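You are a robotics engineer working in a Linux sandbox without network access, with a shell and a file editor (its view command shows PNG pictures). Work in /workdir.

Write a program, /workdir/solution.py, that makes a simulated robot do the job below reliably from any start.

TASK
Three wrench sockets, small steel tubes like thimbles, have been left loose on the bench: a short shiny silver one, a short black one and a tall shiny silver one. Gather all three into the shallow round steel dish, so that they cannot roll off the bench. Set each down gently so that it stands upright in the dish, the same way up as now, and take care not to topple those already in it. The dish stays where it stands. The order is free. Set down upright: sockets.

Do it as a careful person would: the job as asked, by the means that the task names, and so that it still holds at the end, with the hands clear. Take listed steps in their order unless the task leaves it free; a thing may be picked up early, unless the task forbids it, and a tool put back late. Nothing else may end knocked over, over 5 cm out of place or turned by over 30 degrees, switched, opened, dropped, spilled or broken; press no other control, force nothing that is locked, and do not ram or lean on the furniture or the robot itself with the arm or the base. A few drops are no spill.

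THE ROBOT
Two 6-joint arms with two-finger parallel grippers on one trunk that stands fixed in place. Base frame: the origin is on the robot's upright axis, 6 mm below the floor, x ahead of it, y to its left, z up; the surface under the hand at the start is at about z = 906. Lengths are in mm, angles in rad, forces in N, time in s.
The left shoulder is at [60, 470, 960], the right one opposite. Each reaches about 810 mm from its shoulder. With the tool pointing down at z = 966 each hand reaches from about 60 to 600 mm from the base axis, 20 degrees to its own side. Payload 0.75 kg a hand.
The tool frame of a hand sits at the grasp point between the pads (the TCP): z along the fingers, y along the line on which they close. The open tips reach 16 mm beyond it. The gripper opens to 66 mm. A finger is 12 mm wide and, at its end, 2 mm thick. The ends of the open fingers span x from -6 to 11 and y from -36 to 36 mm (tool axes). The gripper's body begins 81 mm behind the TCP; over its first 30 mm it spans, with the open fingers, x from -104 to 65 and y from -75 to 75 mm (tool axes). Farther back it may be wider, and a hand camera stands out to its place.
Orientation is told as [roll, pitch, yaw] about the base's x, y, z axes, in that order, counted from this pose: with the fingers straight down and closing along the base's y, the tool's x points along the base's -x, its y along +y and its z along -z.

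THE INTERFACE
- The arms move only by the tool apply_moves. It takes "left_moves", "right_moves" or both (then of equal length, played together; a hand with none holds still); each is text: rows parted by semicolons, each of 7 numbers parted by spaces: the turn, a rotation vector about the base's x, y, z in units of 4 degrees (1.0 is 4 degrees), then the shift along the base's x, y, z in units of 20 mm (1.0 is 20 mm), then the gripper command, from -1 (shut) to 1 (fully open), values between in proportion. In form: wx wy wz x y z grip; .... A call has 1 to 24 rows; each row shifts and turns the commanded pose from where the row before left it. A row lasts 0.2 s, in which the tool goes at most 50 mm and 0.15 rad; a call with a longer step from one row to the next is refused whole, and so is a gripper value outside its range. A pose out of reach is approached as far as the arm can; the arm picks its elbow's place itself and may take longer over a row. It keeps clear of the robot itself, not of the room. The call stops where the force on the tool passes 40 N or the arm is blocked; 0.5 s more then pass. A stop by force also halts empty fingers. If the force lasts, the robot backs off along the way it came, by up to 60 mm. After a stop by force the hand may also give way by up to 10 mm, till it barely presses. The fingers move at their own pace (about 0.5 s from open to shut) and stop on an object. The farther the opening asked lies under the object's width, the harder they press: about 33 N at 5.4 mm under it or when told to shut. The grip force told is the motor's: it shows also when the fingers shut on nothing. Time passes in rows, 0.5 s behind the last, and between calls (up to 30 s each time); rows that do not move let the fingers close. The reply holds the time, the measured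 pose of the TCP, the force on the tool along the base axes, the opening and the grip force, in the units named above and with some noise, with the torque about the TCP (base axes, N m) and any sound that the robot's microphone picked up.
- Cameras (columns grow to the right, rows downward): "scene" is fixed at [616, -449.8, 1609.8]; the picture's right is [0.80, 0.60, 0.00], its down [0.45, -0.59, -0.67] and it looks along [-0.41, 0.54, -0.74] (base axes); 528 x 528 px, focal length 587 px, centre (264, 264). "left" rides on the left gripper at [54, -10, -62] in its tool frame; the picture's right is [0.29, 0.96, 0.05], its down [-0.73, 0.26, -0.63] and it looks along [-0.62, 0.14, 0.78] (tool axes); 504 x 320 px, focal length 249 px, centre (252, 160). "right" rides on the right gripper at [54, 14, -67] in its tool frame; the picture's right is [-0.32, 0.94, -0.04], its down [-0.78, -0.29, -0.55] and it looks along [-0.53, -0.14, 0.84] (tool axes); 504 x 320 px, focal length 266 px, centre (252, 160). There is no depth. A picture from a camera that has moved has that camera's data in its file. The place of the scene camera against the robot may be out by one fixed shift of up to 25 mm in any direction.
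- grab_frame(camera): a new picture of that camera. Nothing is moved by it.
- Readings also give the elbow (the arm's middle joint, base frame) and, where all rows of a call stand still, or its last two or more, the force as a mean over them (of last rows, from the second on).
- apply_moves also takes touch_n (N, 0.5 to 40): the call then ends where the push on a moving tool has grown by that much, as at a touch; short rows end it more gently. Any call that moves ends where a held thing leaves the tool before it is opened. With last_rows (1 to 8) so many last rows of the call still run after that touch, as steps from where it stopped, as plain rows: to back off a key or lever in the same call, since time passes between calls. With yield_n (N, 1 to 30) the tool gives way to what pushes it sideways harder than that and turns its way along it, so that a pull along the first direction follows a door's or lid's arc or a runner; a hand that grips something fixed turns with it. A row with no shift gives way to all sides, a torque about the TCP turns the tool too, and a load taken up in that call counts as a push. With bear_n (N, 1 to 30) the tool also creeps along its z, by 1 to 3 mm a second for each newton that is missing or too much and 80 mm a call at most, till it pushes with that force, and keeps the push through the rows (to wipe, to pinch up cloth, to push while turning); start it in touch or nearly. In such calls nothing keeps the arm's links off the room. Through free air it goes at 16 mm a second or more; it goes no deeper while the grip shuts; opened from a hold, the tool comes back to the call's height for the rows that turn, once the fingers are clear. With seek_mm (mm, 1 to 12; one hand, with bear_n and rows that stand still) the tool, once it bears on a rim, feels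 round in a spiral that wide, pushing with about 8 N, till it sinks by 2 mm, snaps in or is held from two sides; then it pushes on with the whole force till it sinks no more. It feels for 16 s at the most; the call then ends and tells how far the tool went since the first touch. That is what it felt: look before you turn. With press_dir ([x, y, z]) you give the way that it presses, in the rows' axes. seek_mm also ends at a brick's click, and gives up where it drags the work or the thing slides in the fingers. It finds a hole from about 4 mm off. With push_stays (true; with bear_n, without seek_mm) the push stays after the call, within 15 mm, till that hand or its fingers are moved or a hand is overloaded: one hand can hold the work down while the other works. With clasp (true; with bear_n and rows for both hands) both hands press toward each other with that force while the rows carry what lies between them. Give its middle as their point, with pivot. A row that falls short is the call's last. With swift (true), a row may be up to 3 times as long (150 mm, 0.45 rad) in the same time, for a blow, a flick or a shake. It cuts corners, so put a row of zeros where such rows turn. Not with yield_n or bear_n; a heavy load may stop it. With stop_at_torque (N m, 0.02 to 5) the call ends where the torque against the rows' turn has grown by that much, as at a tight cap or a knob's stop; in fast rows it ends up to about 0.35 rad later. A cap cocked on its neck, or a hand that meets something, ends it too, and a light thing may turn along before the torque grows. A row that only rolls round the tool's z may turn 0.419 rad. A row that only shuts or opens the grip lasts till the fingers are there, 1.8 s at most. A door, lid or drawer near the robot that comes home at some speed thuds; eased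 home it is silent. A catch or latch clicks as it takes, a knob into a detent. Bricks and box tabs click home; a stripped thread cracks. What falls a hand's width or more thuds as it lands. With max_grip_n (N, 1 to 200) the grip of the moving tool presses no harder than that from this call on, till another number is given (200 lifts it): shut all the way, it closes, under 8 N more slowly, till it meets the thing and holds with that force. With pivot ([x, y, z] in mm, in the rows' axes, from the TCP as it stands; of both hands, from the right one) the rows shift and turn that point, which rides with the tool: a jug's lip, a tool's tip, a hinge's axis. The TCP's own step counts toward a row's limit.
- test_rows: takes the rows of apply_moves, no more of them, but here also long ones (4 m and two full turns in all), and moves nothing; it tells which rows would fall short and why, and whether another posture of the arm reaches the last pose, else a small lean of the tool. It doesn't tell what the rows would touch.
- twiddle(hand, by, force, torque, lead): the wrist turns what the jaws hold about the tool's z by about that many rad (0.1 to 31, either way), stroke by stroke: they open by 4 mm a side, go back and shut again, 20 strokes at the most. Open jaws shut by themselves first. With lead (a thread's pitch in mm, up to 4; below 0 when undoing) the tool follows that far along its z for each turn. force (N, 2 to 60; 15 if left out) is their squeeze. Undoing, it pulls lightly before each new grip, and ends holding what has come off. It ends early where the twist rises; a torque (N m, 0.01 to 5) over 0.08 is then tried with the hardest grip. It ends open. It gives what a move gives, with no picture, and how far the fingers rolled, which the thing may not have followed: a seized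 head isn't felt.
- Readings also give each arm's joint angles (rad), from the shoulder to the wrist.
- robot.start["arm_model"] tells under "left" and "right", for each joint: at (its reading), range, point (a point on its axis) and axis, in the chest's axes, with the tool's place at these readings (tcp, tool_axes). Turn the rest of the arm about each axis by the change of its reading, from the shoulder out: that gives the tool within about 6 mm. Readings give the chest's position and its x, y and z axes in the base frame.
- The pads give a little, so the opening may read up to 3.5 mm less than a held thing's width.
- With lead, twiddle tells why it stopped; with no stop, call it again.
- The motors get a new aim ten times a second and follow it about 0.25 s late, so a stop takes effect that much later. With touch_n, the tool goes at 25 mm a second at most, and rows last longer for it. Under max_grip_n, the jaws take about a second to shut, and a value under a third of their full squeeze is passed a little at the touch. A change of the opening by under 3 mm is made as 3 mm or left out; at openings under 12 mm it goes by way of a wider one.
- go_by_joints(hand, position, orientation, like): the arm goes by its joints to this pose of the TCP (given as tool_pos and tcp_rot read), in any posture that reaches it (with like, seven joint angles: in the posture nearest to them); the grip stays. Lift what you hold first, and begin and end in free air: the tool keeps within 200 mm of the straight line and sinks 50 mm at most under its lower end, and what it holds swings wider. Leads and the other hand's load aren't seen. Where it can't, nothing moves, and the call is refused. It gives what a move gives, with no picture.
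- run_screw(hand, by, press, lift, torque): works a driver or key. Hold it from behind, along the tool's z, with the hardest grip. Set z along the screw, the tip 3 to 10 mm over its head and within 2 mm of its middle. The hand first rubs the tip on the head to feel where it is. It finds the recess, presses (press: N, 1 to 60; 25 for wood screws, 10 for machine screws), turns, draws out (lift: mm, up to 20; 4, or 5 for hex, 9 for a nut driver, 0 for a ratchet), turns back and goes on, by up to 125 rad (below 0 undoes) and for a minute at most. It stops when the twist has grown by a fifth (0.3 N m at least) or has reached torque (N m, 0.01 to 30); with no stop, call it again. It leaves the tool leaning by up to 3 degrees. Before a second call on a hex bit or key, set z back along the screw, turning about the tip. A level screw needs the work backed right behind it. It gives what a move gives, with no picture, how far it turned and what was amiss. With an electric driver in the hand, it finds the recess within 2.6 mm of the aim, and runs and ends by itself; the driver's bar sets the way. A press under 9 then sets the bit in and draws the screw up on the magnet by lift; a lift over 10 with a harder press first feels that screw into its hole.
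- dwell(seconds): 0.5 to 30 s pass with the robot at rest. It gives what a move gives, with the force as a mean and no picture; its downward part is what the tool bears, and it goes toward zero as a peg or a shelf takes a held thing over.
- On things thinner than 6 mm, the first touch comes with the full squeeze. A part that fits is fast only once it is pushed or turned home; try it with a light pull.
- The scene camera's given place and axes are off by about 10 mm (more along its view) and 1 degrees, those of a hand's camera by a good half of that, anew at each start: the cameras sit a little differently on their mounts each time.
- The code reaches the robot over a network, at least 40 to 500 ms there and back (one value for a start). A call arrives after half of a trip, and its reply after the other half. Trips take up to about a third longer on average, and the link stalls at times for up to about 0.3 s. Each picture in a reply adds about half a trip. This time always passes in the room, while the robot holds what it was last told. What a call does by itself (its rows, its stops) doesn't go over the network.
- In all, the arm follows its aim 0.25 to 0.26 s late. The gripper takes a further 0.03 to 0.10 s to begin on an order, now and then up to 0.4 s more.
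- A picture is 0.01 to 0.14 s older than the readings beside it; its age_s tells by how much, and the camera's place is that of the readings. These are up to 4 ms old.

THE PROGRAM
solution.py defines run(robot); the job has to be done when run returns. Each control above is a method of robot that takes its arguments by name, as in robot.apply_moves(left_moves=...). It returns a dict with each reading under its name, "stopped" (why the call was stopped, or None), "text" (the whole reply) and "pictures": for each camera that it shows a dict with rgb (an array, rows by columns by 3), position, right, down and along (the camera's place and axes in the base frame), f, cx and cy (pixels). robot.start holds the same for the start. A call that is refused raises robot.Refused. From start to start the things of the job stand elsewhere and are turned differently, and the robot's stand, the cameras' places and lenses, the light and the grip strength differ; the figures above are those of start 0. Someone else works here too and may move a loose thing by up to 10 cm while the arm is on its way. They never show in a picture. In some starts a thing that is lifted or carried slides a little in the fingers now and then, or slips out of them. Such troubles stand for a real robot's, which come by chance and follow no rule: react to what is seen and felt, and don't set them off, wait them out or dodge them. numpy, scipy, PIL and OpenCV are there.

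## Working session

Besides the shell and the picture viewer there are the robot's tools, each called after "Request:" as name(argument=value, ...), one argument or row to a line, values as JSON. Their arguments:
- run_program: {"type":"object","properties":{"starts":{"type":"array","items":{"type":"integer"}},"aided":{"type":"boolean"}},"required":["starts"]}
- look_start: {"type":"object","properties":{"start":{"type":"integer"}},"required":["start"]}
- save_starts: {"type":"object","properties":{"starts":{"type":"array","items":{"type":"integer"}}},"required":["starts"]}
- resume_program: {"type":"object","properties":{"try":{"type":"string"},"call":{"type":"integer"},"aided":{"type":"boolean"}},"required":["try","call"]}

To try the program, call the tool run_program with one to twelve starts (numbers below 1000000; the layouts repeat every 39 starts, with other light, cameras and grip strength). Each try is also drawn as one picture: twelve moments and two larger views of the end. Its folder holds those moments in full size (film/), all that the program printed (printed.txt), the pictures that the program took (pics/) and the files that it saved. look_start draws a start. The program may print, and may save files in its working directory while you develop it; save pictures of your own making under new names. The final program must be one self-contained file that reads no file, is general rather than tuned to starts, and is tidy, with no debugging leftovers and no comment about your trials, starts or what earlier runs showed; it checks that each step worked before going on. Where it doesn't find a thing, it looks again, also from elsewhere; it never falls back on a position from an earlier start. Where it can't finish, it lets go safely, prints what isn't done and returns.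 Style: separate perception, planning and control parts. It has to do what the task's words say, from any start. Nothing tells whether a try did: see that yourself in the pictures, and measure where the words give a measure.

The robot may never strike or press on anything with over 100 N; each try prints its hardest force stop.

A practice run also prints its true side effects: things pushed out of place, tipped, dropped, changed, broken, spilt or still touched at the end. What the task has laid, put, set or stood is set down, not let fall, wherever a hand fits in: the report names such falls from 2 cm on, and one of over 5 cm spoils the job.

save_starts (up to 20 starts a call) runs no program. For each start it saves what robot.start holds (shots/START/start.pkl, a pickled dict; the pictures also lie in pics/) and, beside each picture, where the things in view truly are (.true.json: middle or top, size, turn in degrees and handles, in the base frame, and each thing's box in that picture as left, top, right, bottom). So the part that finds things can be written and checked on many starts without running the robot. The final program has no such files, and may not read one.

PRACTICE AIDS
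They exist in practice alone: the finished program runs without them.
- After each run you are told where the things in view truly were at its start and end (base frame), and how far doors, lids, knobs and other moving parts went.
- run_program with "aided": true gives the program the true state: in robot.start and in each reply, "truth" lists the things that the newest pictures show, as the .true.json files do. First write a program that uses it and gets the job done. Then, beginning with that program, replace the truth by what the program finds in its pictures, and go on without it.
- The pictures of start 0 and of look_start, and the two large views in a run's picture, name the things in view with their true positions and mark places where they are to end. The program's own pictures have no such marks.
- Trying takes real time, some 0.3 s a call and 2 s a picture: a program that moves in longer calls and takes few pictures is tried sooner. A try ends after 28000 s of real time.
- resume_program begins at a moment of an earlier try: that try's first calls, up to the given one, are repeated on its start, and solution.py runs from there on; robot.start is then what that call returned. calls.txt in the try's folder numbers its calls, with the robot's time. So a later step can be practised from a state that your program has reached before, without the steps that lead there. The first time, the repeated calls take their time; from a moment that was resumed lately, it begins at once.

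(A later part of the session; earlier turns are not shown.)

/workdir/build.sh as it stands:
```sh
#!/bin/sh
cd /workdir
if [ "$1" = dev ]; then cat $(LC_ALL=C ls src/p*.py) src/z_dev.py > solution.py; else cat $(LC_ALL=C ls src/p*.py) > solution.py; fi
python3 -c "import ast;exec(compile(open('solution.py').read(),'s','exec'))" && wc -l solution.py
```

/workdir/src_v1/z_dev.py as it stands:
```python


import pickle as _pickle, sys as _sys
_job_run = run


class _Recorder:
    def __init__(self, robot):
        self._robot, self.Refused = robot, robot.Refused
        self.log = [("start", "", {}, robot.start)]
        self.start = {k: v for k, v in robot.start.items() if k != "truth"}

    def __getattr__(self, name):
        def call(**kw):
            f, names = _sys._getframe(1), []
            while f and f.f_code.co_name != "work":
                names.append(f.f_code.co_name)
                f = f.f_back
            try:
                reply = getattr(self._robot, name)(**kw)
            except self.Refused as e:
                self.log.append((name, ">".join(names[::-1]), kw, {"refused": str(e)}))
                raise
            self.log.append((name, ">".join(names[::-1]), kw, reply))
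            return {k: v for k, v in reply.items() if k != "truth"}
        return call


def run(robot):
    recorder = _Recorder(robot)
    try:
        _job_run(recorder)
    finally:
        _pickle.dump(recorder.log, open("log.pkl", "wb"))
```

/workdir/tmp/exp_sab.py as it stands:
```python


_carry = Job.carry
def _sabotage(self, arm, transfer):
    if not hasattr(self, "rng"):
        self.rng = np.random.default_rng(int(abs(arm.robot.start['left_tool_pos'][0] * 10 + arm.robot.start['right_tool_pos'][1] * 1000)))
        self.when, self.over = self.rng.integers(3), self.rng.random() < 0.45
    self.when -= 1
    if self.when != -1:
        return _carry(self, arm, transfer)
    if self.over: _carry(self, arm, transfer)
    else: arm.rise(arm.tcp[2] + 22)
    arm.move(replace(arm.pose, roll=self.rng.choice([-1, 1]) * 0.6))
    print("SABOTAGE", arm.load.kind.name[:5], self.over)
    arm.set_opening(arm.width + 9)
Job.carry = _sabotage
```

View /workdir/tmp/v.png

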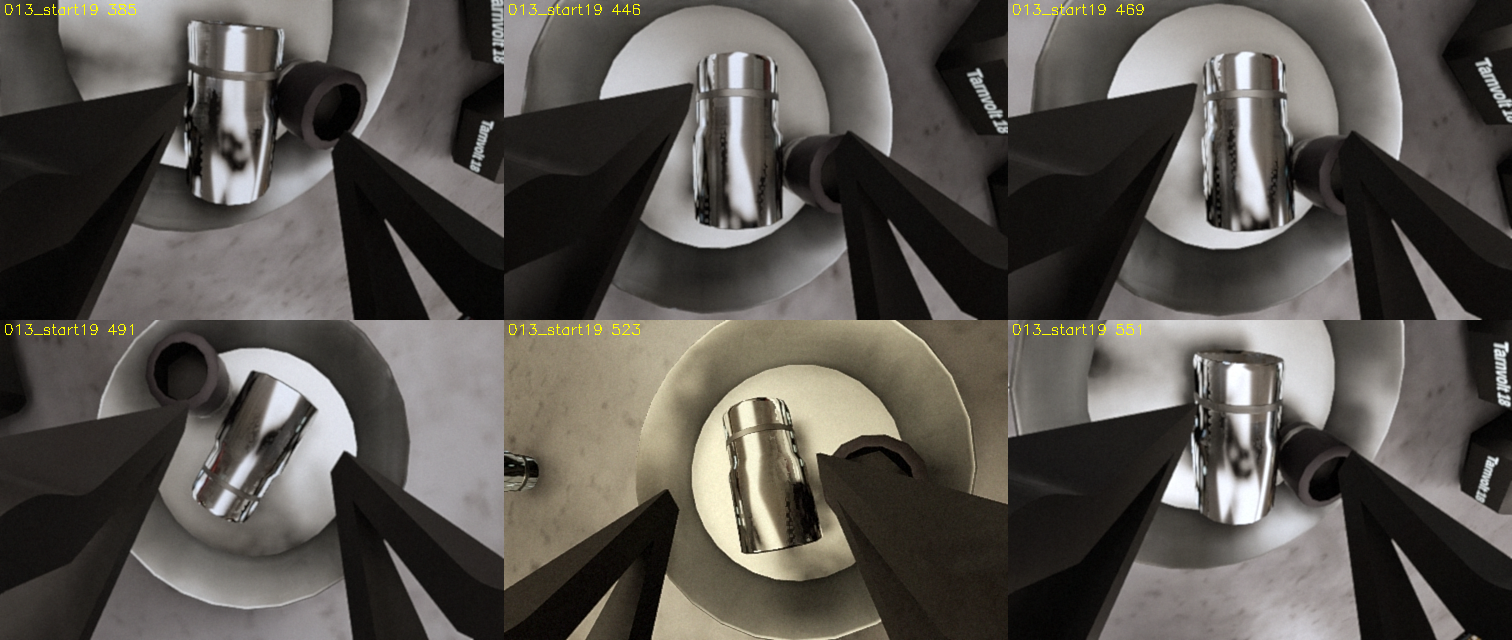

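```bash
cd /workdir && ./build.sh dev && cat tmp/exp_sab.py >> solution.py
```

```text
1820 solution.py
```

Request:
run_program(
  starts=[19,15,44,47,48,52,53,54,57,58],
  aided=true,
)

```text
start 19: the program ran to its end; ended at 167 s after 137 calls; force stops 0; side effects: none; picture: runs/014_start19/film.png
truly, at the start (base frame, mm): 21 mm socket middle [442.0, 250.0, 918.0], turned -80.0 degrees; parts dish middle [532.0, 51.0, 916.0], turned 73.0 degrees; 22 mm impact socket middle [448.0, -90.0, 918.0], turned -25.0 degrees; 24 mm deep socket middle [381.0, 214.0, 933.0], turned 131.0 degrees
truly, at the end (base frame, mm): 21 mm socket middle [505.0, 64.0, 922.0], turned -102.0 degrees; parts dish middle [532.0, 51.0, 916.0], turned 73.0 degrees; 22 mm impact socket middle [542.0, 20.0, 922.0], turned -29.0 degrees; 24 mm deep socket middle [557.0, 74.0, 937.0], turned 123.0 degrees; rubber mallet middle [560.0, -586.0, 930.0], turned -90.0 degrees
truly, parts that move: bulb test button slides from 0 (shut) to 4 (open) mm: -0 at the start, -0 to -0 on the way, -0 at the end
Looking again: the tall silver socket is not where it was.
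SABOTAGE short True
Looking again: the short silver socket has left the fingers.

start 15: the program ran to its end; ended at 389 s after 309 calls; force stops 0; side effects: none; picture: runs/014_start15/film.png
truly, at the start (base frame, mm): 21 mm socket middle [512.0, 155.0, 920.0], turned 145.0 degrees; parts dish middle [545.0, -109.0, 918.0], turned -12.0 degrees; 22 mm impact socket middle [517.0, -241.0, 920.0], turned 76.0 degrees; 24 mm deep socket middle [455.0, 89.0, 935.0], turned 6.0 degrees; tool battery middle [643.0, -341.0, 935.0], turned -102.0 degrees; tool battery middle [695.0, -219.0, 935.0], turned -96.0 degrees; radiator cap middle [691.0, -39.0, 910.0], turned -101.0 degrees
truly, at the end (base frame, mm): 21 mm socket middle [564.0, -79.0, 924.0], turned 115.0 degrees; parts dish middle [546.0, -109.0, 918.0], turned -12.0 degrees; 22 mm impact socket middle [518.0, -117.0, 924.0], turned 83.0 degrees; 24 mm deep socket middle [568.0, -130.0, 939.0], turned 90.0 degrees; tool battery middle [643.0, -341.0, 935.0], turned -102.0 degrees
truly, parts that move: vent button slides from 0 (shut) to 4 (open) mm: -0 at the start, -0 to -0 on the way, -0 at the end; bulb test button slides from 0 (shut) to 4 (open) mm: -0 at the start, -0 to -0 on the way, -0 at the end
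Looking again: the tall silver socket has left the fingers.
Looking again: the tall silver socket has left the fingers.
163 tall  l [426.  70.] (-126 40 0) (-52 -42 0) UP

start 44: the program ran to its end; ended at 268 s after 212 calls; force stops 0; side effects: none; picture: runs/014_start44/film.png
truly, at the start (base frame, mm): 21 mm socket middle [417.0, 280.0, 910.0], turned 5.0 degrees; parts dish middle [488.0, 61.0, 909.0], turned 12.0 degrees; 22 mm impact socket middle [527.0, -83.0, 910.0], turned 135.0 degrees; 24 mm deep socket middle [303.0, 103.0, 925.0], turned 108.0 degrees
truly, at the end (base frame, mm): 21 mm socket middle [520.0, 57.0, 914.0], turned -10.0 degrees; parts dish middle [488.0, 60.0, 909.0], turned 13.0 degrees; 22 mm impact socket middle [472.0, 32.0, 914.0], turned 156.0 degrees; 24 mm deep socket middle [471.0, 84.0, 929.0], turned 86.0 degrees
SABOTAGE tall  False
Looking again: the tall silver socket has left the fingers.
133 tall  l [351. 119.] (53 39 -13) (50 -42 0) UP

start 47: the program ran to its end; ended at 227 s after 178 calls; force stops 0; side effects: none; picture: runs/014_start47/film.png
truly, at the start (base frame, mm): 21 mm socket middle [483.0, 193.0, 914.0], turned 66.0 degrees; parts dish middle [549.0, 79.0, 914.0], turned 177.0 degrees; 22 mm impact socket middle [436.0, -86.0, 914.0], turned 31.0 degrees; 24 mm deep socket middle [353.0, 31.0, 929.0], turned -11.0 degrees; radiator cap middle [676.0, 197.0, 904.0], turned -42.0 degrees
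truly, at the end (base frame, mm): 21 mm socket middle [521.0, 86.0, 919.0], turned 61.0 degrees; parts dish middle [549.0, 79.0, 914.0], turned 177.0 degrees; 22 mm impact socket middle [560.0, 47.0, 919.0], turned -6.0 degrees; 24 mm deep socket middle [587.0, 99.0, 933.0], turned 0.0 degrees
truly, parts that move: vent button slides from 0 (shut) to 4 (open) mm: -0 at the start, -0 to -0 on the way, -0 at the end; bulb test button slides from 0 (shut) to 4 (open) mm: -0 at the start, -0 to -0 on the way, -0 at the end
SABOTAGE black False
Looking again: the black socket has left the fingers.

start 48: the program ran to its end; ended at 238 s after 156 calls; force stops 0; side effects: none; picture: runs/014_start48/film.png
truly, at the start (base frame, mm): 21 mm socket middle [509.0, 165.0, 914.0], turned -122.0 degrees; parts dish middle [501.0, 46.0, 913.0], turned -62.0 degrees; 22 mm impact socket middle [403.0, -215.0, 914.0], turned 8.0 degrees; 24 mm deep socket middle [348.0, 62.0, 929.0], turned -176.0 degrees; tool battery middle [646.0, -264.0, 929.0], turned -72.0 degrees
truly, at the end (base frame, mm): 21 mm socket middle [493.0, 76.0, 918.0], turned -142.0 degrees; parts dish middle [501.0, 46.0, 913.0], turned -62.0 degrees; 22 mm impact socket middle [483.0, 24.0, 918.0], turned 24.0 degrees; 24 mm deep socket middle [535.0, 45.0, 933.0], turned -178.0 degrees
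truly, parts that move: vent button slides from 0 (shut) to 4 (open) mm: -0 at the start, -0 to -0 on the way, -0 at the end; bulb test button slides from 0 (shut) to 4 (open) mm: -0 at the start, -0 to -0 on the way, -0 at the end
Looking again: the black socket has left the fingers.
SABOTAGE black True
Looking again: the black socket has left the fingers.

start 52: the program ran to its end; ended at 306 s after 250 calls; force stops 0; side effects: none; picture: runs/014_start52/film.png
truly, at the start (base frame, mm): 21 mm socket middle [397.0, 286.0, 915.0], turned 173.0 degrees; parts dish middle [502.0, 65.0, 913.0], turned -176.0 degrees; 22 mm impact socket middle [448.0, -122.0, 915.0], turned -168.0 degrees; 24 mm deep socket middle [345.0, 194.0, 929.0], turned 43.0 degrees; tail lamp bulb middle [708.0, 340.0, 922.0], turned -46.0 degrees; radiator cap middle [704.0, 135.0, 904.0], turned -70.0 degrees; tool battery middle [660.0, -201.0, 929.0], turned -100.0 degrees; tool battery middle [694.0, -53.0, 929.0], turned -109.0 degrees
truly, at the end (base frame, mm): 21 mm socket middle [521.0, 37.0, 919.0], turned 170.0 degrees; parts dish middle [502.0, 64.0, 913.0], turned -176.0 degrees; 22 mm impact socket middle [474.0, 66.0, 919.0], turned -126.0 degrees; 24 mm deep socket middle [521.0, 92.0, 933.0], turned -114.0 degrees
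truly, parts that move: bulb test button slides from 0 (shut) to 4 (open) mm: -0 at the start, -0 to -0 on the way, -0 at the end
SABOTAGE tall  False
Looking again: the tall silver socket has left the fingers.
84 tall  l [282. 188.] (-103 40 0) (-100 -42 0) UP

start 53: the program ran to its end; ended at 217 s after 206 calls; force stops 0; side effects: none; picture: runs/014_start53/film.png
truly, at the start (base frame, mm): 21 mm socket middle [402.0, 169.0, 917.0], turned -24.0 degrees; parts dish middle [526.0, 152.0, 916.0], turned -75.0 degrees; 22 mm impact socket middle [452.0, -106.0, 917.0], turned 158.0 degrees; 24 mm deep socket middle [313.0, 52.0, 931.0], turned -86.0 degrees; radiator cap middle [658.0, 100.0, 906.0], turned -76.0 degrees; tool battery middle [664.0, -48.0, 931.0], turned -70.0 degrees
truly, at the end (base frame, mm): 21 mm socket middle [545.0, 123.0, 921.0], turned -28.0 degrees; parts dish middle [526.0, 152.0, 916.0], turned -75.0 degrees; 22 mm impact socket middle [495.0, 154.0, 921.0], turned 173.0 degrees; 24 mm deep socket middle [552.0, 174.0, 936.0], turned -57.0 degrees
truly, parts that move: bulb test button slides from 0 (shut) to 4 (open) mm: -0 at the start, -0 to -0 on the way, -0 at the end; spark button slides from 0 (shut) to 4 (open) mm: -0 at the start, -0 to -0 on the way, -0 at the end
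SABOTAGE black False
Looking again: the black socket has left the fingers.

start 54: the program ran to its end; ended at 1039 s after 733 calls; force stops 0; side effects: deep socket tipped; deep socket on the floor; deep socket was dropped, not set down; picture: runs/014_start54/film.png
truly, at the start (base frame, mm): 21 mm socket middle [512.0, 155.0, 920.0], turned 145.0 degrees; parts dish middle [545.0, -110.0, 918.0], turned -12.0 degrees; 22 mm impact socket middle [517.0, -241.0, 920.0], turned 76.0 degrees; 24 mm deep socket middle [455.0, 89.0, 935.0], turned 6.0 degrees; shop sponge middle [531.0, 845.0, 920.0]
truly, at the end (base frame, mm): 21 mm socket middle [563.0, -84.0, 924.0], turned 6.0 degrees; parts dish middle [545.0, -110.0, 918.0], turned -12.0 degrees; 22 mm impact socket middle [517.0, -241.0, 920.0], turned 76.0 degrees; 24 mm deep socket middle [354.0, 914.0, 20.0], turned -45.0 degrees; tool battery middle [642.0, -341.0, 935.0], turned -102.0 degrees
SABOTAGE short True
Looking again: the short silver socket has left the fingers.
53 short r [313.  -4.] (-132 40 0) (-130 -42 0) lay
Looking again: the short silver socket is not where it was.
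68 short r [313.  -4.] (-121 40 0) (-124 -42 0) lay
Looking again: the short silver socket is not where it was.
83 short r [313.  -5.] (-121 40 0) (-124 -42 0) lay
Looking again: the short silver socket is not where it was.
98 short r [313.  -4.] (-121 40 0) (-124 -42 0) lay
Looking again: the short silver socket is not where it was.
113 short r [312.  -5.] (-122 40 0) (-124 -42 0) lay
Looking again: the short silver socket is not where it was.
128 short r [313.  -4.] (-121 40 0) (-124 -42 0) lay
Looking again: the short silver socket is not where it was.
143 short r [313.  -4.] (-122 40 0) (-124 -42 0) lay
Looking again: the short silver socket is not where it was.
158 short r [313.  -5.] (-121 40 0) (-124 -42 0) lay
Looking again: the short silver socket is not where it was.
175 short r [313.  -4.] (109 40 0) (107 -42 0) lay
230 short r [ 396. -161.] (109 40 0) (108 -42 0) UP
Looking again: the short silver socket has left the fingers.
262 short r [ 387. -162.] (77 40 0) (77 -42 0) lay
Looking again: the short silver socket is not where it was.
280 short r [ 390. -162.] (98 20 0) (48 20 0) lay
Looking again: the right hand does not get down to its aim.
302 short r [ 387. -156.] (-89 20 0) (-100 20 0) lay
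348 short r [ 403. -181.] (72 39 -13) (70 -42 0) UP
Looking again: the short silver socket has left the fingers.
383 short r [ 397. -179.] (78 39 -13) (70 -42 0) UP
Looking again: the tall silver socket has left the fingers.
503 tall  l [462.  57.] (136 20 0) (142 20 0) lay
550 tall  r [400.  36.] (-148 40 0) (-72 -42 0) UP
Looking again: the tall silver socket has left the fingers.
629 tall  l [360.  20.] (-166 40 0) (-78 -42 0) UP
Looking again: the tall silver socket has left the fingers.
708 tall  l [341.  63.] (-146 40 0) (-80 -42 0) UP
Looking again: the tall silver socket has left the fingers.
Not done: the black socket does not stand in the dish.
Not done: the tall silver socket does not stand in the dish.

start 57: the program ran to its end; ended at 238 s after 178 calls; force stops 0; side effects: none; picture: runs/014_start57/film.png
truly, at the start (base frame, mm): 21 mm socket middle [411.0, 188.0, 910.0], turned 159.0 degrees; parts dish middle [511.0, 32.0, 910.0], turned 97.0 degrees; 22 mm impact socket middle [579.0, -159.0, 910.0], turned -142.0 degrees; 24 mm deep socket middle [337.0, -42.0, 925.0], turned 64.0 degrees
truly, at the end (base frame, mm): 21 mm socket middle [544.0, 32.0, 914.0], turned 152.0 degrees; parts dish middle [511.0, 32.0, 910.0], turned 97.0 degrees; 22 mm impact socket middle [483.0, 16.0, 914.0], turned -132.0 degrees; 24 mm deep socket middle [504.0, 62.0, 929.0], turned 88.0 degrees
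truly, parts that move: bulb test button slides from 0 (shut) to 4 (open) mm: -0 at the start, -0 to -0 on the way, -0 at the end
SABOTAGE black True
Looking again: the black socket has left the fingers.

start 58: the program ran to its end; ended at 407 s after 315 calls; force stops 0; side effects: none; picture: runs/014_start58/film.png
truly, at the start (base frame, mm): 21 mm socket middle [442.0, 250.0, 918.0], turned -80.0 degrees; parts dish middle [532.0, 51.0, 916.0], turned 73.0 degrees; 22 mm impact socket middle [448.0, -90.0, 918.0], turned -25.0 degrees; 24 mm deep socket middle [381.0, 214.0, 933.0], turned 131.0 degrees
truly, at the end (base frame, mm): 21 mm socket middle [516.0, 77.0, 922.0], turned -80.0 degrees; parts dish middle [532.0, 51.0, 916.0], turned 73.0 degrees; 22 mm impact socket middle [565.0, 45.0, 922.0], turned 55.0 degrees; 24 mm deep socket middle [518.0, 25.0, 937.0], turned 127.0 degrees
SABOTAGE black False
Looking again: the black socket has left the fingers.
50 black r [490. -79.] (-95 20 11) (-105 20 0) lay
97 black r [ 404. -136.] (165 20 0) (105 20 0) lay
139 black r [ 402. -118.] (-74 40 0) (-73 -42 0) UP
```

```bash
cd /workdir && ls && ls src tmp tries 2>/dev/null | head -150 && cat build.sh && wc -l src/*
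```

```text
build.sh
pics
runs
shots
solution.py
src
src_v1
src_v2
start0
tmp
src:
p0_head.py
p0b_things.py
p1_view.py
p2_find.py
p2b_toppled.py
p3_bench.py
p4_plan.py
p5_arm.py
p6_job.py
z_dev.py

tmp:
a.py
bk.pkl
cases.pkl
cases2.pkl
cl.py
cov.py
d1.py
d10.py
d11.py
d12.py
d2.py
d3.py
d4.py
d5.py
d5.txt
d6.py
d7.py
d8.py
d9.py
data.py
e1.py
e10.py
e2.py
e3.py
e4.py
e5.py
e6.py
e7.py
e8.py
e9.py
ed.py
ev.py
ev2.py
ev2.txt
evly.py
evup.py
exp_drop.py
exp_sab.py
explib.py
fd.py
fing.py
fing2.py
ft.pkl
ft.py
ft2.py
h.png
kin.py
lag2.py
lg.py
ly.pkl
m0.png
m1.png
mkly.py
mkup.py
mo.py
mont.py
pics.py
pl.py
pl2.py
rad.py
reach.py
replay.py
slide.py
slips.py
stops.py
sysid.py
td.py
tr.py
trk.py
up.pkl
v.png
v1.png
v2.png
z.png
#!/bin/sh
cd /workdir
if [ "$1" = dev ]; then cat $(LC_ALL=C ls src/p*.py) src/z_dev.py > solution.py; else cat $(LC_ALL=C ls src/p*.py) > solution.py; fi
python3 -c "import ast;exec(compile(open('solution.py').read(),'s','exec'))" && wc -l solution.py
   62 src/p0_head.py
  142 src/p0b_things.py
  156 src/p1_view.py
  215 src/p2_find.py
  108 src/p2b_toppled.py
   82 src/p3_bench.py
  462 src/p4_plan.py
  239 src/p5_arm.py
  309 src/p6_job.py
   45 src/z_dev.py
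 1820 total
```

```bash
cd /workdir && cat src/p0_head.py src/p0b_things.py src/p1_view.py src/p2_find.py
```

```text
"""Gather three wrench sockets into the steel dish and leave them standing upright.

Lengths are in mm, angles in rad, forces in N; positions are in the base frame.
"""

import contextlib
import copy
import functools
import itertools
from dataclasses import dataclass, field, replace

import cv2
import numpy as np
from scipy.spatial import KDTree
from scipy.spatial.transform import Rotation

UP = np.array([0.0, 0.0, 1.0])
TOOL_DOWN = np.diag([-1.0, 1.0, -1.0])
HANDS = ("left", "right")
FULL_OPENING = 66.0
PAD_MIDDLE = np.array([2.6, 0.0, 1.4])
PAD_END = np.array([3.0, 0.0, 6.0])
FINGERTIP = np.array([3.5, 0.0, 16.0])
ROUGH_BENCH_HEIGHT = 903.0
WORK_AREA = (220.0, -480.0, 720.0, 480.0)


def unit(v):
    return v / np.maximum(np.linalg.norm(v, axis=-1, keepdims=True), 1e-9)


def spokes(count):
    """Level unit vectors, evenly spread round the circle."""
    angles = np.arange(count) * 2 * np.pi / count
    return np.stack([np.cos(angles), np.sin(angles), 0 * angles], axis=-1)


def turn_to(axis):
    """A turn that brings the upright onto this axis."""
    return Rotation.from_euler("yz", [np.arctan2(np.hypot(*axis[:2]), axis[2]),
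                                      np.arctan2(axis[1], axis[0])])


def level_distance(a, b):
    return np.linalg.norm((a - b)[..., :2], axis=-1)


def corner_distance(a, b):
    """Signed distance from a body, given those from two of its faces that meet at right angles."""
    return np.hypot(np.maximum(a, 0), np.maximum(b, 0)) + np.minimum(np.maximum(a, b), 0)


def tool_pose(reading, hand):
    turn = Rotation.from_euler("xyz", reading[hand + "_tcp_rot"]).as_matrix()
    return np.array(reading[hand + "_tool_pos"], float), turn @ TOOL_DOWN


def finger_section(opening, z):
    """Bounds (x_low, x_high, y_inner, y_outer) of the +y finger at the tool's z."""
    back = 16.0 - z
    return (-1.3 - 0.358 * back, 8.4 + 0.203 * back,
            opening / 2 + 0.098 * back, opening / 2 + 2.2 + 0.435 * back)


@dataclass(frozen=True)
class Kind:
    """Nominal shape of a socket: a tube, open at the top, on a narrower foot."""
    name: str
    shiny: bool
    height: float
    radius: float
    bore: float
    foot: float
    grip_depth: float

    def rest_height(self, slope):
        """How high the middle lies over the ground when the axis rises at this angle."""
        return self.height / 2 * abs(np.sin(slope)) + self.foot * np.cos(slope)


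SHORT_SILVER = Kind("short silver socket", True, 34.3, 16.2, 11.15, 14.0, 12.0)
BLACK = Kind("black socket", False, 34.7, 16.5, 12.2, 14.4, 12.0)
TALL_SILVER = Kind("tall silver socket", True, 64.0, 18.2, 12.65, 16.1, 20.0)
KINDS = (SHORT_SILVER, BLACK, TALL_SILVER)

# Slopes of a toppled socket's axis. A lying one slopes a little, as its foot is narrower.
LYING, PROPPED, UPTURNED = 0.09, 0.63, -np.pi / 2


@dataclass
class Socket:
    kind: Kind
    top: np.ndarray
    axis: np.ndarray = field(default_factory=UP.copy)
    score: float = 0.0

    @classmethod
    def standing(cls, kind, base):
        return cls(kind, base + kind.height * UP)

    @classmethod
    def centred(cls, kind, middle, axis, score=0.0):
        return cls(kind, middle + kind.height / 2 * axis, axis, score)

    @property
    def base(self):
        return self.top - self.kind.height * self.axis

    @property
    def middle(self):
        return (self.top + self.base) / 2

    @property
    def upright(self):
        return self.axis[2] > 0.9

    @property
    def lying(self):
        return abs(self.axis[2]) < 0.2

    @property
    def slope(self):
        return np.arctan2(self.axis[2], np.hypot(*self.axis[:2]))

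    @property
    def landmark(self):
        """The point that a picture tells best."""
        return self.top if self.upright else self.middle

    @property
    def grip_point(self):
        return self.top - self.kind.grip_depth * self.axis

    def hull(self):
        """Points on the socket's wall, from end to end."""
        ring = self.kind.radius * turn_to(self.axis).apply(spokes(12))
        return (np.linspace(self.base, self.top, 3)[:, None] + ring).reshape(-1, 3)

    def distance(self, points):
        offset = points - self.middle
        along = offset @ self.axis
        across = np.sqrt(np.maximum((offset ** 2).sum(axis=-1) - along ** 2, 0)) - self.kind.radius
        return corner_distance(across, abs(along) - self.kind.height / 2)


@dataclass
class Dish:
    """A flat floor of the given radius with a flared wall; base is its middle on the bench."""
    base: np.ndarray
    radius: float
    score: float = 0.0

    @property
    def floor(self):
        return self.base + 0.078 * self.radius * UP

    @property
    def rim(self):
        return self.base + 0.546 * self.radius * UP

    @property
    def rim_radius(self):
        return 1.275 * self.radius

    def hull(self):
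        return np.concatenate([self.base + self.radius * spokes(16),
                               self.rim + self.rim_radius * spokes(16)])

    def distance(self, points):
        """From each point to the dish's wall."""
        out = level_distance(points, self.base) - self.radius
        up = points[..., 2] - self.floor[2]
        run, rise = self.rim_radius - self.radius, self.rim[2] - self.floor[2]
        share = np.clip((out * run + up * rise) / (run ** 2 + rise ** 2), 0, 1)
        return np.hypot(out - share * run, up - share * rise) - 3.0

    def clearance(self, points, inside):
        """The same for a hand that comes down inside or outside; below 0 on the wrong side."""
        out = level_distance(points, self.base) - self.rim_radius
        up = points[..., 2] - self.rim[2]
        flare = (self.rim_radius - self.radius) / (self.rim[2] - self.floor[2])
        through = np.maximum(flare * up - out, up)
        return np.where(inside, np.where(through < 0, through - 3.0, self.distance(points)),
                        corner_distance(out, up) - 3.0)

    def covers(self, point):
        return level_distance(point, self.base) < self.rim_radius

    def bears(self, socket):
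        """Whether the socket stands upright on the floor, clear of the wall."""
        room = self.radius - socket.kind.foot
        return socket.upright and level_distance(socket.top, self.base) < room


class Clutter:
    """The other things on the bench, known by the cells they cover and taken as equally high."""
    HEIGHT = 70.0

    def __init__(self, cells):
        self.cells = KDTree(cells[:, :2])

    def distance(self, points):
        aside = self.cells.query(points[..., :2], distance_upper_bound=80)[0]
        return np.hypot(np.minimum(aside, 80), np.maximum(points[..., 2] - self.HEIGHT, 0))


# -------------------------------------------------------------------------- perception

def camera_pose(picture):
    axes = np.stack([picture[name] for name in ("right", "down", "along")], axis=1)
    return np.array(picture["position"], float), axes


class View:
    """A picture, as log brightness, with the pose of its camera."""

    def __init__(self, picture, position, axes):
        self.position, self.axes = position, axes
        self.focal = picture["f"]
        self.middle = np.array([picture["cx"], picture["cy"]]) - 0.5
        grey = np.asarray(picture["rgb"], np.float32).mean(axis=2)
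        self.tone = np.log(cv2.GaussianBlur(grey, (0, 0), 0.6) + 12.0)

    def project(self, points):
        local = (points - self.position) @ self.axes
        return self.focal * local[..., :2] / np.maximum(local[..., 2:], 1.0) + self.middle

    def at_pixels(self, pixels):
        """The tone at these pixels; NaN outside the picture and where it is hidden."""
        count = pixels.size // 2
        flat = np.zeros((count // 512 + 1, 512, 2), np.float32)
        flat.reshape(-1, 2)[:count] = pixels.reshape(-1, 2)
        tones = cv2.remap(self.tone, flat, None, cv2.INTER_LINEAR, borderValue=np.nan)
        return tones.ravel()[:count].reshape(pixels.shape[:-1])

    def at(self, points):
        return self.at_pixels(self.project(points))

    def pixel_size(self, point):
        return (point - self.position) @ self.axes[:, 2] / self.focal

    def slide_to(self, point, z):
        """The point at height z on the line of sight through the given one."""
        ray = point - self.position
        return self.position + ray * (z - self.position[2]) / ray[2]

    def hide(self, corners, margin):
        """Blank what the convex body with these corners covers."""
        hull = cv2.convexHull(np.round(self.project(corners)).astype(np.int32))
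        mask = np.zeros(self.tone.shape, np.uint8)
        cv2.fillConvexPoly(mask, hull, 1)
        cv2.polylines(mask, [hull], True, 1, 2 * margin)
        self.tone = np.where(mask, np.float32(np.nan), self.tone)

    def without(self, things, margin=3):
        view = copy.copy(self)
        for thing in things:
            view.hide(thing.hull(), margin)
        return view

    def edges(self, points, tangents):
        """Pixels and pixel normals of an outline given by points and tangents."""
        pixels = self.project(points)
        along = unit(self.project(points + 0.1 * tangents) - pixels)
        return pixels, np.stack([-along[..., 1], along[..., 0]], axis=-1)


def fit_outline(view, outline, guess, spread, reaches, polarity=1.0, contrast=0.12):
    """Adjust parameters until outline(parameters) -> (pixels, normals) lies on edges.

    Polarity is +1 where the tone rises along the normal, -1 where it falls and 0 for
    either. Spread is how far each parameter is expected to be off, and reaches are the
    search widths in pixels, pass by pass. Gives the parameters and, for each outline
    point, 1 if it lies on an edge, 0 if not and NaN if it is hidden.
    """
    guess, spread = np.array(guess, float), np.array(spread, float)
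    polarity = np.reshape(polarity, (-1, 1))
    scaled = np.zeros(len(guess))
    for reach in reaches:
        pixels, normals = outline(guess + scaled * spread)
        offsets = np.arange(-reach, reach + 0.01, 0.25)
        lines = pixels[:, None] + offsets[:, None] * normals[:, None]
        rise = (np.exp(view.at_pixels(lines + normals[:, None]) / 2)
                - np.exp(view.at_pixels(lines - normals[:, None]) / 2)) / 5
        rise = np.where(polarity == 0, np.abs(rise), polarity * rise)
        visible = np.isfinite(rise[:, len(offsets) // 2])
        rise = np.nan_to_num(rise) * (1 - 0.4 * (offsets / reach) ** 2)
        wanted = offsets[rise.argmax(axis=1)]
        found = rise.max(axis=1) > contrast
        slopes = np.stack([((outline(guess + (scaled + 0.01 * e) * spread)[0] - pixels)
                            * normals).sum(axis=1) / 0.01 for e in np.eye(len(guess))], axis=1)
        step = np.zeros(len(guess))
        for tolerance in np.geomspace(reach, max(reach / 5, 0.6), 4):
            weighted = slopes.T * found / (1 + ((wanted - slopes @ step) / tolerance) ** 2)
            step = np.linalg.solve(weighted @ slopes + np.eye(len(guess)),
                                   weighted @ wanted - scaled)
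        scaled += step
    on_edge = found & (np.abs(wanted - slopes @ step) < 1.5)
    return guess + scaled * spread, np.where(visible, on_edge, np.nan)


def finger_outline(opening):
    """Points and tangents of the fingers' outline as a hand camera sees it (tool frame)."""
    low, high, inner, outer = finger_section(opening, 16)
    low_back, high_back, inner_back, outer_back = finger_section(opening, -20)
    lines = [((high_back, outer_back, -20), (high, outer, 16), 14),
             ((high, inner, 16), (low, inner, 16), 8),
             ((low, inner, 16), (low_back, inner_back, -20), 14)]
    points, tangents = [], []
    for side, (start, end, count) in itertools.product((-1, 1), lines):
        start, end = np.array([start, end]) * [1, side, 1]
        points.append(start + np.linspace(0.12, 0.88, count)[:, None] * (end - start))
        tangents.append(np.tile(side * unit(end - start), (count, 1)))
    return np.concatenate(points), np.concatenate(tangents)


class HandCamera:
    """A hand's camera, with its pose on the tool measured from the fingers that it sees."""

    def __init__(self, picture, tcp, tool):
        position, axes = camera_pose(picture)
        self.told_position, self.told_axes = (position - tcp) @ tool, tool.T @ axes
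        self.position, self.axes, self.quality = self.told_position, self.told_axes, 0.0

    def calibrate(self, picture, opening):
        view = View(picture, self.told_position, self.told_axes)
        points, tangents = finger_outline(opening)

        def outline(error):
            view.position = self.told_position + self.told_axes @ error[:3]
            view.axes = self.told_axes @ Rotation.from_rotvec(error[3:]).as_matrix()
            return view.edges(points, tangents)

        normals = outline(np.zeros(6))[1]
        shifts = np.mgrid[-15:15.1:1.5, -15:15.1:1.5, -27:27.1:3].reshape(3, -1).T
        pixels = view.project(points - (shifts @ self.told_axes.T)[:, None])
        rise = view.at_pixels(pixels + 4 * normals) - view.at_pixels(pixels - 4 * normals)
        best = shifts[np.clip(np.nan_to_num(rise), -0.6, 0.6).mean(axis=1).argmax()]
        error, on_edge = fit_outline(view, outline, [*best, 0, 0, 0],
                                     [4, 4, 6, 0.006, 0.006, 0.008], (9, 6, 3, 3))
        quality = np.nan_to_num(on_edge).mean()
        if quality > self.quality:
            outline(error)
            self.position, self.axes, self.quality = view.position, view.axes, quality

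    def read_tool_pose(self, picture):
        """The tool's pose as the motors read it when the picture was taken."""
        position, axes = camera_pose(picture)
        tool = axes @ self.told_axes.T
        return position - tool @ self.told_position, tool

    def view(self, picture, tcp, tool, opening):
        """The picture as taken from this tool pose, with the fingers blanked."""
        view = View(picture, tcp + tool @ self.position, tool @ self.axes)
        for side in (-1, 1):
            corners = [(x, side * y, z) for z in (16, -55)
                       for x in finger_section(opening, z)[:2]
                       for y in finger_section(opening, z)[2:]]
            view.hide(tcp + np.array(corners) @ tool.T, margin=2)
        return view


def grid(area, z, cell):
    """Points at height z that cover the area (x_low, y_low, x_high, y_high)."""
    xy = np.mgrid[area[0]:area[2]:cell, area[1]:area[3]:cell].reshape(2, -1).T
    return np.column_stack([xy, np.full(len(xy), z)])


def around(point, reach):
    return point[0] - reach, point[1] - reach, point[0] + reach, point[1] + reach


def peaks(points, scores, apart, count):
    """Indices of the best scoring points that lie apart from each other."""
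    order, chosen = np.argsort(-scores), []
    while len(order) and len(chosen) < count:
        chosen.append(order[0])
        order = order[np.linalg.norm(points[order] - points[order[0]], axis=1) > apart]
    return chosen


def support(contrast, full, hidden=0.35):
    """Mean over the last axis of how far each contrast reaches the full one."""
    return np.nan_to_num(np.clip(contrast / full, -0.5, 1.0), nan=hidden).mean(axis=-1)


def middle_tone(tones, share=0.5):
    """The quantile of the visible tones along the last axis; NaN if there are none."""
    rank = (np.isfinite(tones).sum(axis=-1, keepdims=True) - 1) * share
    return np.take_along_axis(np.sort(tones), np.round(rank).astype(int), axis=-1)


def standing_scores(view, kind, tops):
    """How much the picture looks like an upright socket with its top at each point."""
    out = spokes(16)
    tops = tops[:, None]
    rim = view.at(tops + (kind.bore + 1.8) * out)
    bore = view.at(tops + (kind.bore - 2.0) * out)
    core = view.at(tops + 0.4 * kind.bore * out)
    facing = ((view.position - tops) * out).sum(axis=-1, keepdims=True) > 2 * kind.radius
    border = tops + np.where(facing, kind.foot * out - kind.height * UP, kind.radius * out)
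    outside = view.at(border + 4.0 * out)
    if kind.shiny:
        beside = view.at(tops + (kind.radius + 2.5) * out)
        chamfer = view.at(tops + (kind.radius - 0.5) * out)
        dull = np.nan_to_num(middle_tone(outside) - middle_tone(rim, 0.75))[:, 0]
        return (0.7 * support(rim - np.maximum(bore, core), 1.2)
                + 0.3 * support(np.maximum(abs(rim - beside), abs(rim - chamfer)), 0.35)
                - np.clip(dull - 0.2, 0.0, 0.5))
    bench = middle_tone(outside, 0.7)
    wall = view.at((border + tops) / 2)
    outline = support(outside - view.at(border - 2.5 * out), 0.7)
    dark = support(bench - np.maximum(np.maximum(rim, core), wall), 0.5)
    hollow = support(rim - bore, 0.4)
    return 0.6 * np.minimum(outline, dark) + 0.4 * np.minimum(hollow, dark)


def fit_mouth(view, socket, depth_spread):
    """Refine where a socket's top is from the edge of its bore."""
    kind = socket.kind
    out = turn_to(socket.axis).apply(spokes(56))
    tangents = np.cross(socket.axis, out)
    sight = unit(socket.top - view.position)
    steps = np.stack([out[0], tangents[0], sight])
    reach = float(np.clip(2.0 / view.pixel_size(socket.top), 1.5, 6.0))
    shift, on_edge = fit_outline(
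        view, lambda s: view.edges(socket.top + s @ steps + kind.bore * out, tangents),
        [0, 0, 0], [3, 3, depth_spread], (reach, 0.6 * reach + 0.5, 2),
        contrast=0.25 if kind.shiny else 0.05)
    return replace(socket, top=socket.top + shift @ steps), np.nan_to_num(on_edge).mean()


def tallness(view, top):
    """Above 0 if a socket's wall goes on below a short one's foot, below 0 if it ends there."""
    toward = unit((view.position - top) * [1, 1, 0])
    across = np.cross(UP, toward)
    depths = np.linspace(SHORT_SILVER.height + 9, TALL_SILVER.height - 3, 8)
    front = top + 12 * toward - depths[:, None, None] * UP
    if unit(view.position - top)[2] > 0.96:
        return 0.0
    wall = view.at(front + np.linspace(-9, 9, 7)[:, None] * across)
    left, right = (middle_tone(view.at(front + side * np.array([[22], [25], [28]]) * across))
                   for side in (-1, 1))
    busy = np.fmin(abs(wall - left), abs(wall - right)).ravel()
    steps = abs(np.diff(wall, axis=1)).ravel()
    return float(support(busy, 0.8, 0.55) + support(steps, 0.3, 0.55) - 1.1)


def standing_candidates(view, kind):
    """Scored upright sockets of this kind."""
    tops = grid(WORK_AREA, kind.height, 1.5)
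    tops = tops[np.isfinite(view.at(tops))]
    halo = view.at(tops[:, None] + (kind.bore + 1.8 if kind.shiny else kind.radius + 4) * spokes(6))
    tops = tops[(halo - view.at(tops)[:, None] > 0.4).sum(axis=1) >= 2]
    found = []
    for index in peaks(tops, standing_scores(view, kind, tops), 20, 3):
        socket, seen = fit_mouth(view, Socket(kind, tops[index]), 15)
        socket.score = (standing_scores(view, kind, socket.top[None])[0] * min(1, seen / 0.75)
                        - 0.1 * (socket.base[2] / 22) ** 2)
        if kind.shiny:
            agreement = tallness(view, socket.top) * (1 if kind is TALL_SILVER else -1)
            socket.score += 0.5 * np.clip(agreement, -0.6, 0.0)
        found.append(socket)
    return [socket for socket in found if socket.score > 0.6]


def find_standing(view, kinds=KINDS):
    """The most likely upright socket of each kind, with no mouth given to two kinds."""
    def distinct(a, b):
        return np.linalg.norm(view.slide_to(a.top, b.top[2]) - b.top) > 1.4 * b.kind.radius

    choices = [standing_candidates(view, kind) + [None] for kind in kinds]
    groups = [[s for s in group if s] for group in itertools.product(*choices)]
    groups = [g for g in groups if all(distinct(a, b) for a, b in itertools.combinations(g, 2))]
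    best = max(groups, key=lambda group: sum(socket.score - 0.7 for socket in group))
    return {socket.kind: socket for socket in best}


def mouth_scores(view, kind, tops):
    """How much a view from above looks like a socket's mouth at each point.

    A shiny rim stands out from the bore. A black one may be no brighter than the bore's
    floor, but its tone runs smoothly all round.
    """
    def ring(radius):
        return view.at(tops[:, None] + radius * spokes(24))

    bore, rim = ring(kind.bore - 1.4), ring(kind.bore + 1.4)
    outline = abs(ring(kind.radius + 1.4) - ring(kind.radius - 1.4))
    if kind.shiny:
        return 0.7 * support(rim - bore, 0.8) + 0.3 * support(outline, 0.3)
    hollow = rim - np.fmin(bore, ring(kind.bore - 0.6))
    return (0.5 * support(hollow - 0.02, 0.12) + 0.14 * support(middle_tone(hollow, 0.7), 0.6, 0)
            + 0.64 * support(outline - 0.02, 0.2)
            - 0.7 * support(abs(rim - np.roll(rim, 1, axis=1)), 0.15, hidden=0.1))


def track_mouth(view, socket, reach, depths):
    """The best match, with its score, for a socket within reach and so much farther away."""
    level = grid(around(socket.top, reach), socket.top[2], 1.0 if reach < 15 else 1.5)
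    sights = unit(level - view.position)
    layers = [level + depth * sights for depth in depths]
    scores = np.concatenate([mouth_scores(view, socket.kind, layer) for layer in layers])
    tops, found = np.concatenate(layers), []
    for index in peaks(tops, scores, 5, 3):
        seen = fit_mouth(view, replace(socket, top=tops[index]), 6)[0]
        seen.score = max(scores[index], mouth_scores(view, socket.kind, seen.top[None])[0])
        found.append(seen)
    return max(found, key=lambda seen: seen.score)


def track_load(view, socket):
    """A held socket as it sits in the fingers: much as before, unless it has clearly slid."""
    if unit(view.position - socket.top) @ socket.axis < 0.7:
        return socket
    still = track_mouth(view, socket, 3, [0])
    slid = track_mouth(view, socket, 10, range(0, 37, 4))
    seen = slid if slid.score > still.score + 0.14 else still
    return seen if seen.score > 0.5 else socket


def dish_outline(view, dish, count):
    """Pixels and normals of the floor's edge, then of the rim."""
    out = spokes(count)
    points = np.concatenate([dish.floor + dish.radius * out, dish.rim + dish.rim_radius * out])
    return view.edges(points, np.tile(np.cross(UP, out), (2, 1)))


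def fit_dish(view, dish, slack=5.0, rim_slack=0.05):
    """Refine the place and size of the dish; its score is the share of its edges seen."""
    count = 72

    def moved(change):
        return Dish(dish.base + [change[0], change[1], 0], dish.radius + change[2])

    def outline(change):
        pixels, normals = dish_outline(view, moved(change), count)
        pixels[count:] += change[3:5] + change[5] * normals[count:]
        return pixels, normals

    pixel = view.pixel_size(dish.floor)
    reach = max(slack / pixel, 3.0)
    overhead = unit(view.position - dish.floor)[2] > 0.9
    change, on_edge = fit_outline(
        view, outline, np.zeros(6), [slack, slack, 2.5, *[rim_slack / pixel] * 3],
        (reach, 0.6 * reach, 3, 2), np.repeat([-1.0 * overhead, 0.0], count), contrast=0.08)
    return replace(moved(change), score=support(on_edge, 1.0, hidden=0.4))


def find_dish(view, area=WORK_AREA):
    out = spokes(20)
    bases = grid(area, 0.0, 4.0)
    bases = bases[np.isfinite(view.at(bases[:, None] + 50 * spokes(4))).sum(axis=1) >= 2]
    found = []
    for radius in (53.0, 57.0, 61.0):
        dish = Dish(bases[:, None], radius)
        scores = 0
        for middle, size in ((dish.floor, dish.radius), (dish.rim, dish.rim_radius)):
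            step = view.at(middle + (size - 3) * out) - view.at(middle + (size + 3) * out)
            scores = scores + support(abs(step), 0.25)
        floor = view.at(dish.floor + 0.45 * radius * out[::2])
        scores = scores - support(abs(floor - np.roll(floor, 3, axis=1)), 0.5)
        found += [fit_dish(view, Dish(bases[i], radius), rim_slack=0.5)
                  for i in peaks(bases, scores, 10, 3)]
    return max((d for d in found if d.score > 0.55), key=lambda d: d.score, default=None)


def find_clutter(view, dish, sockets):
    """Whatever else breaks the plain look of the bench behind its front edge."""
    view = view.without([dish, *sockets], margin=10)
    cells = grid((330, -520, 800, 520), 0.0, 6.0)
    cells = cells[level_distance(cells, dish.base) > dish.rim_radius + 30]
    tones = view.at(cells[:, None] + np.concatenate([4 * spokes(5), 8 * spokes(11)]))
    contrast = (middle_tone(tones, 0.85) - middle_tone(tones, 0.15))[:, 0]
    return Clutter(cells[contrast > 0.5])
```

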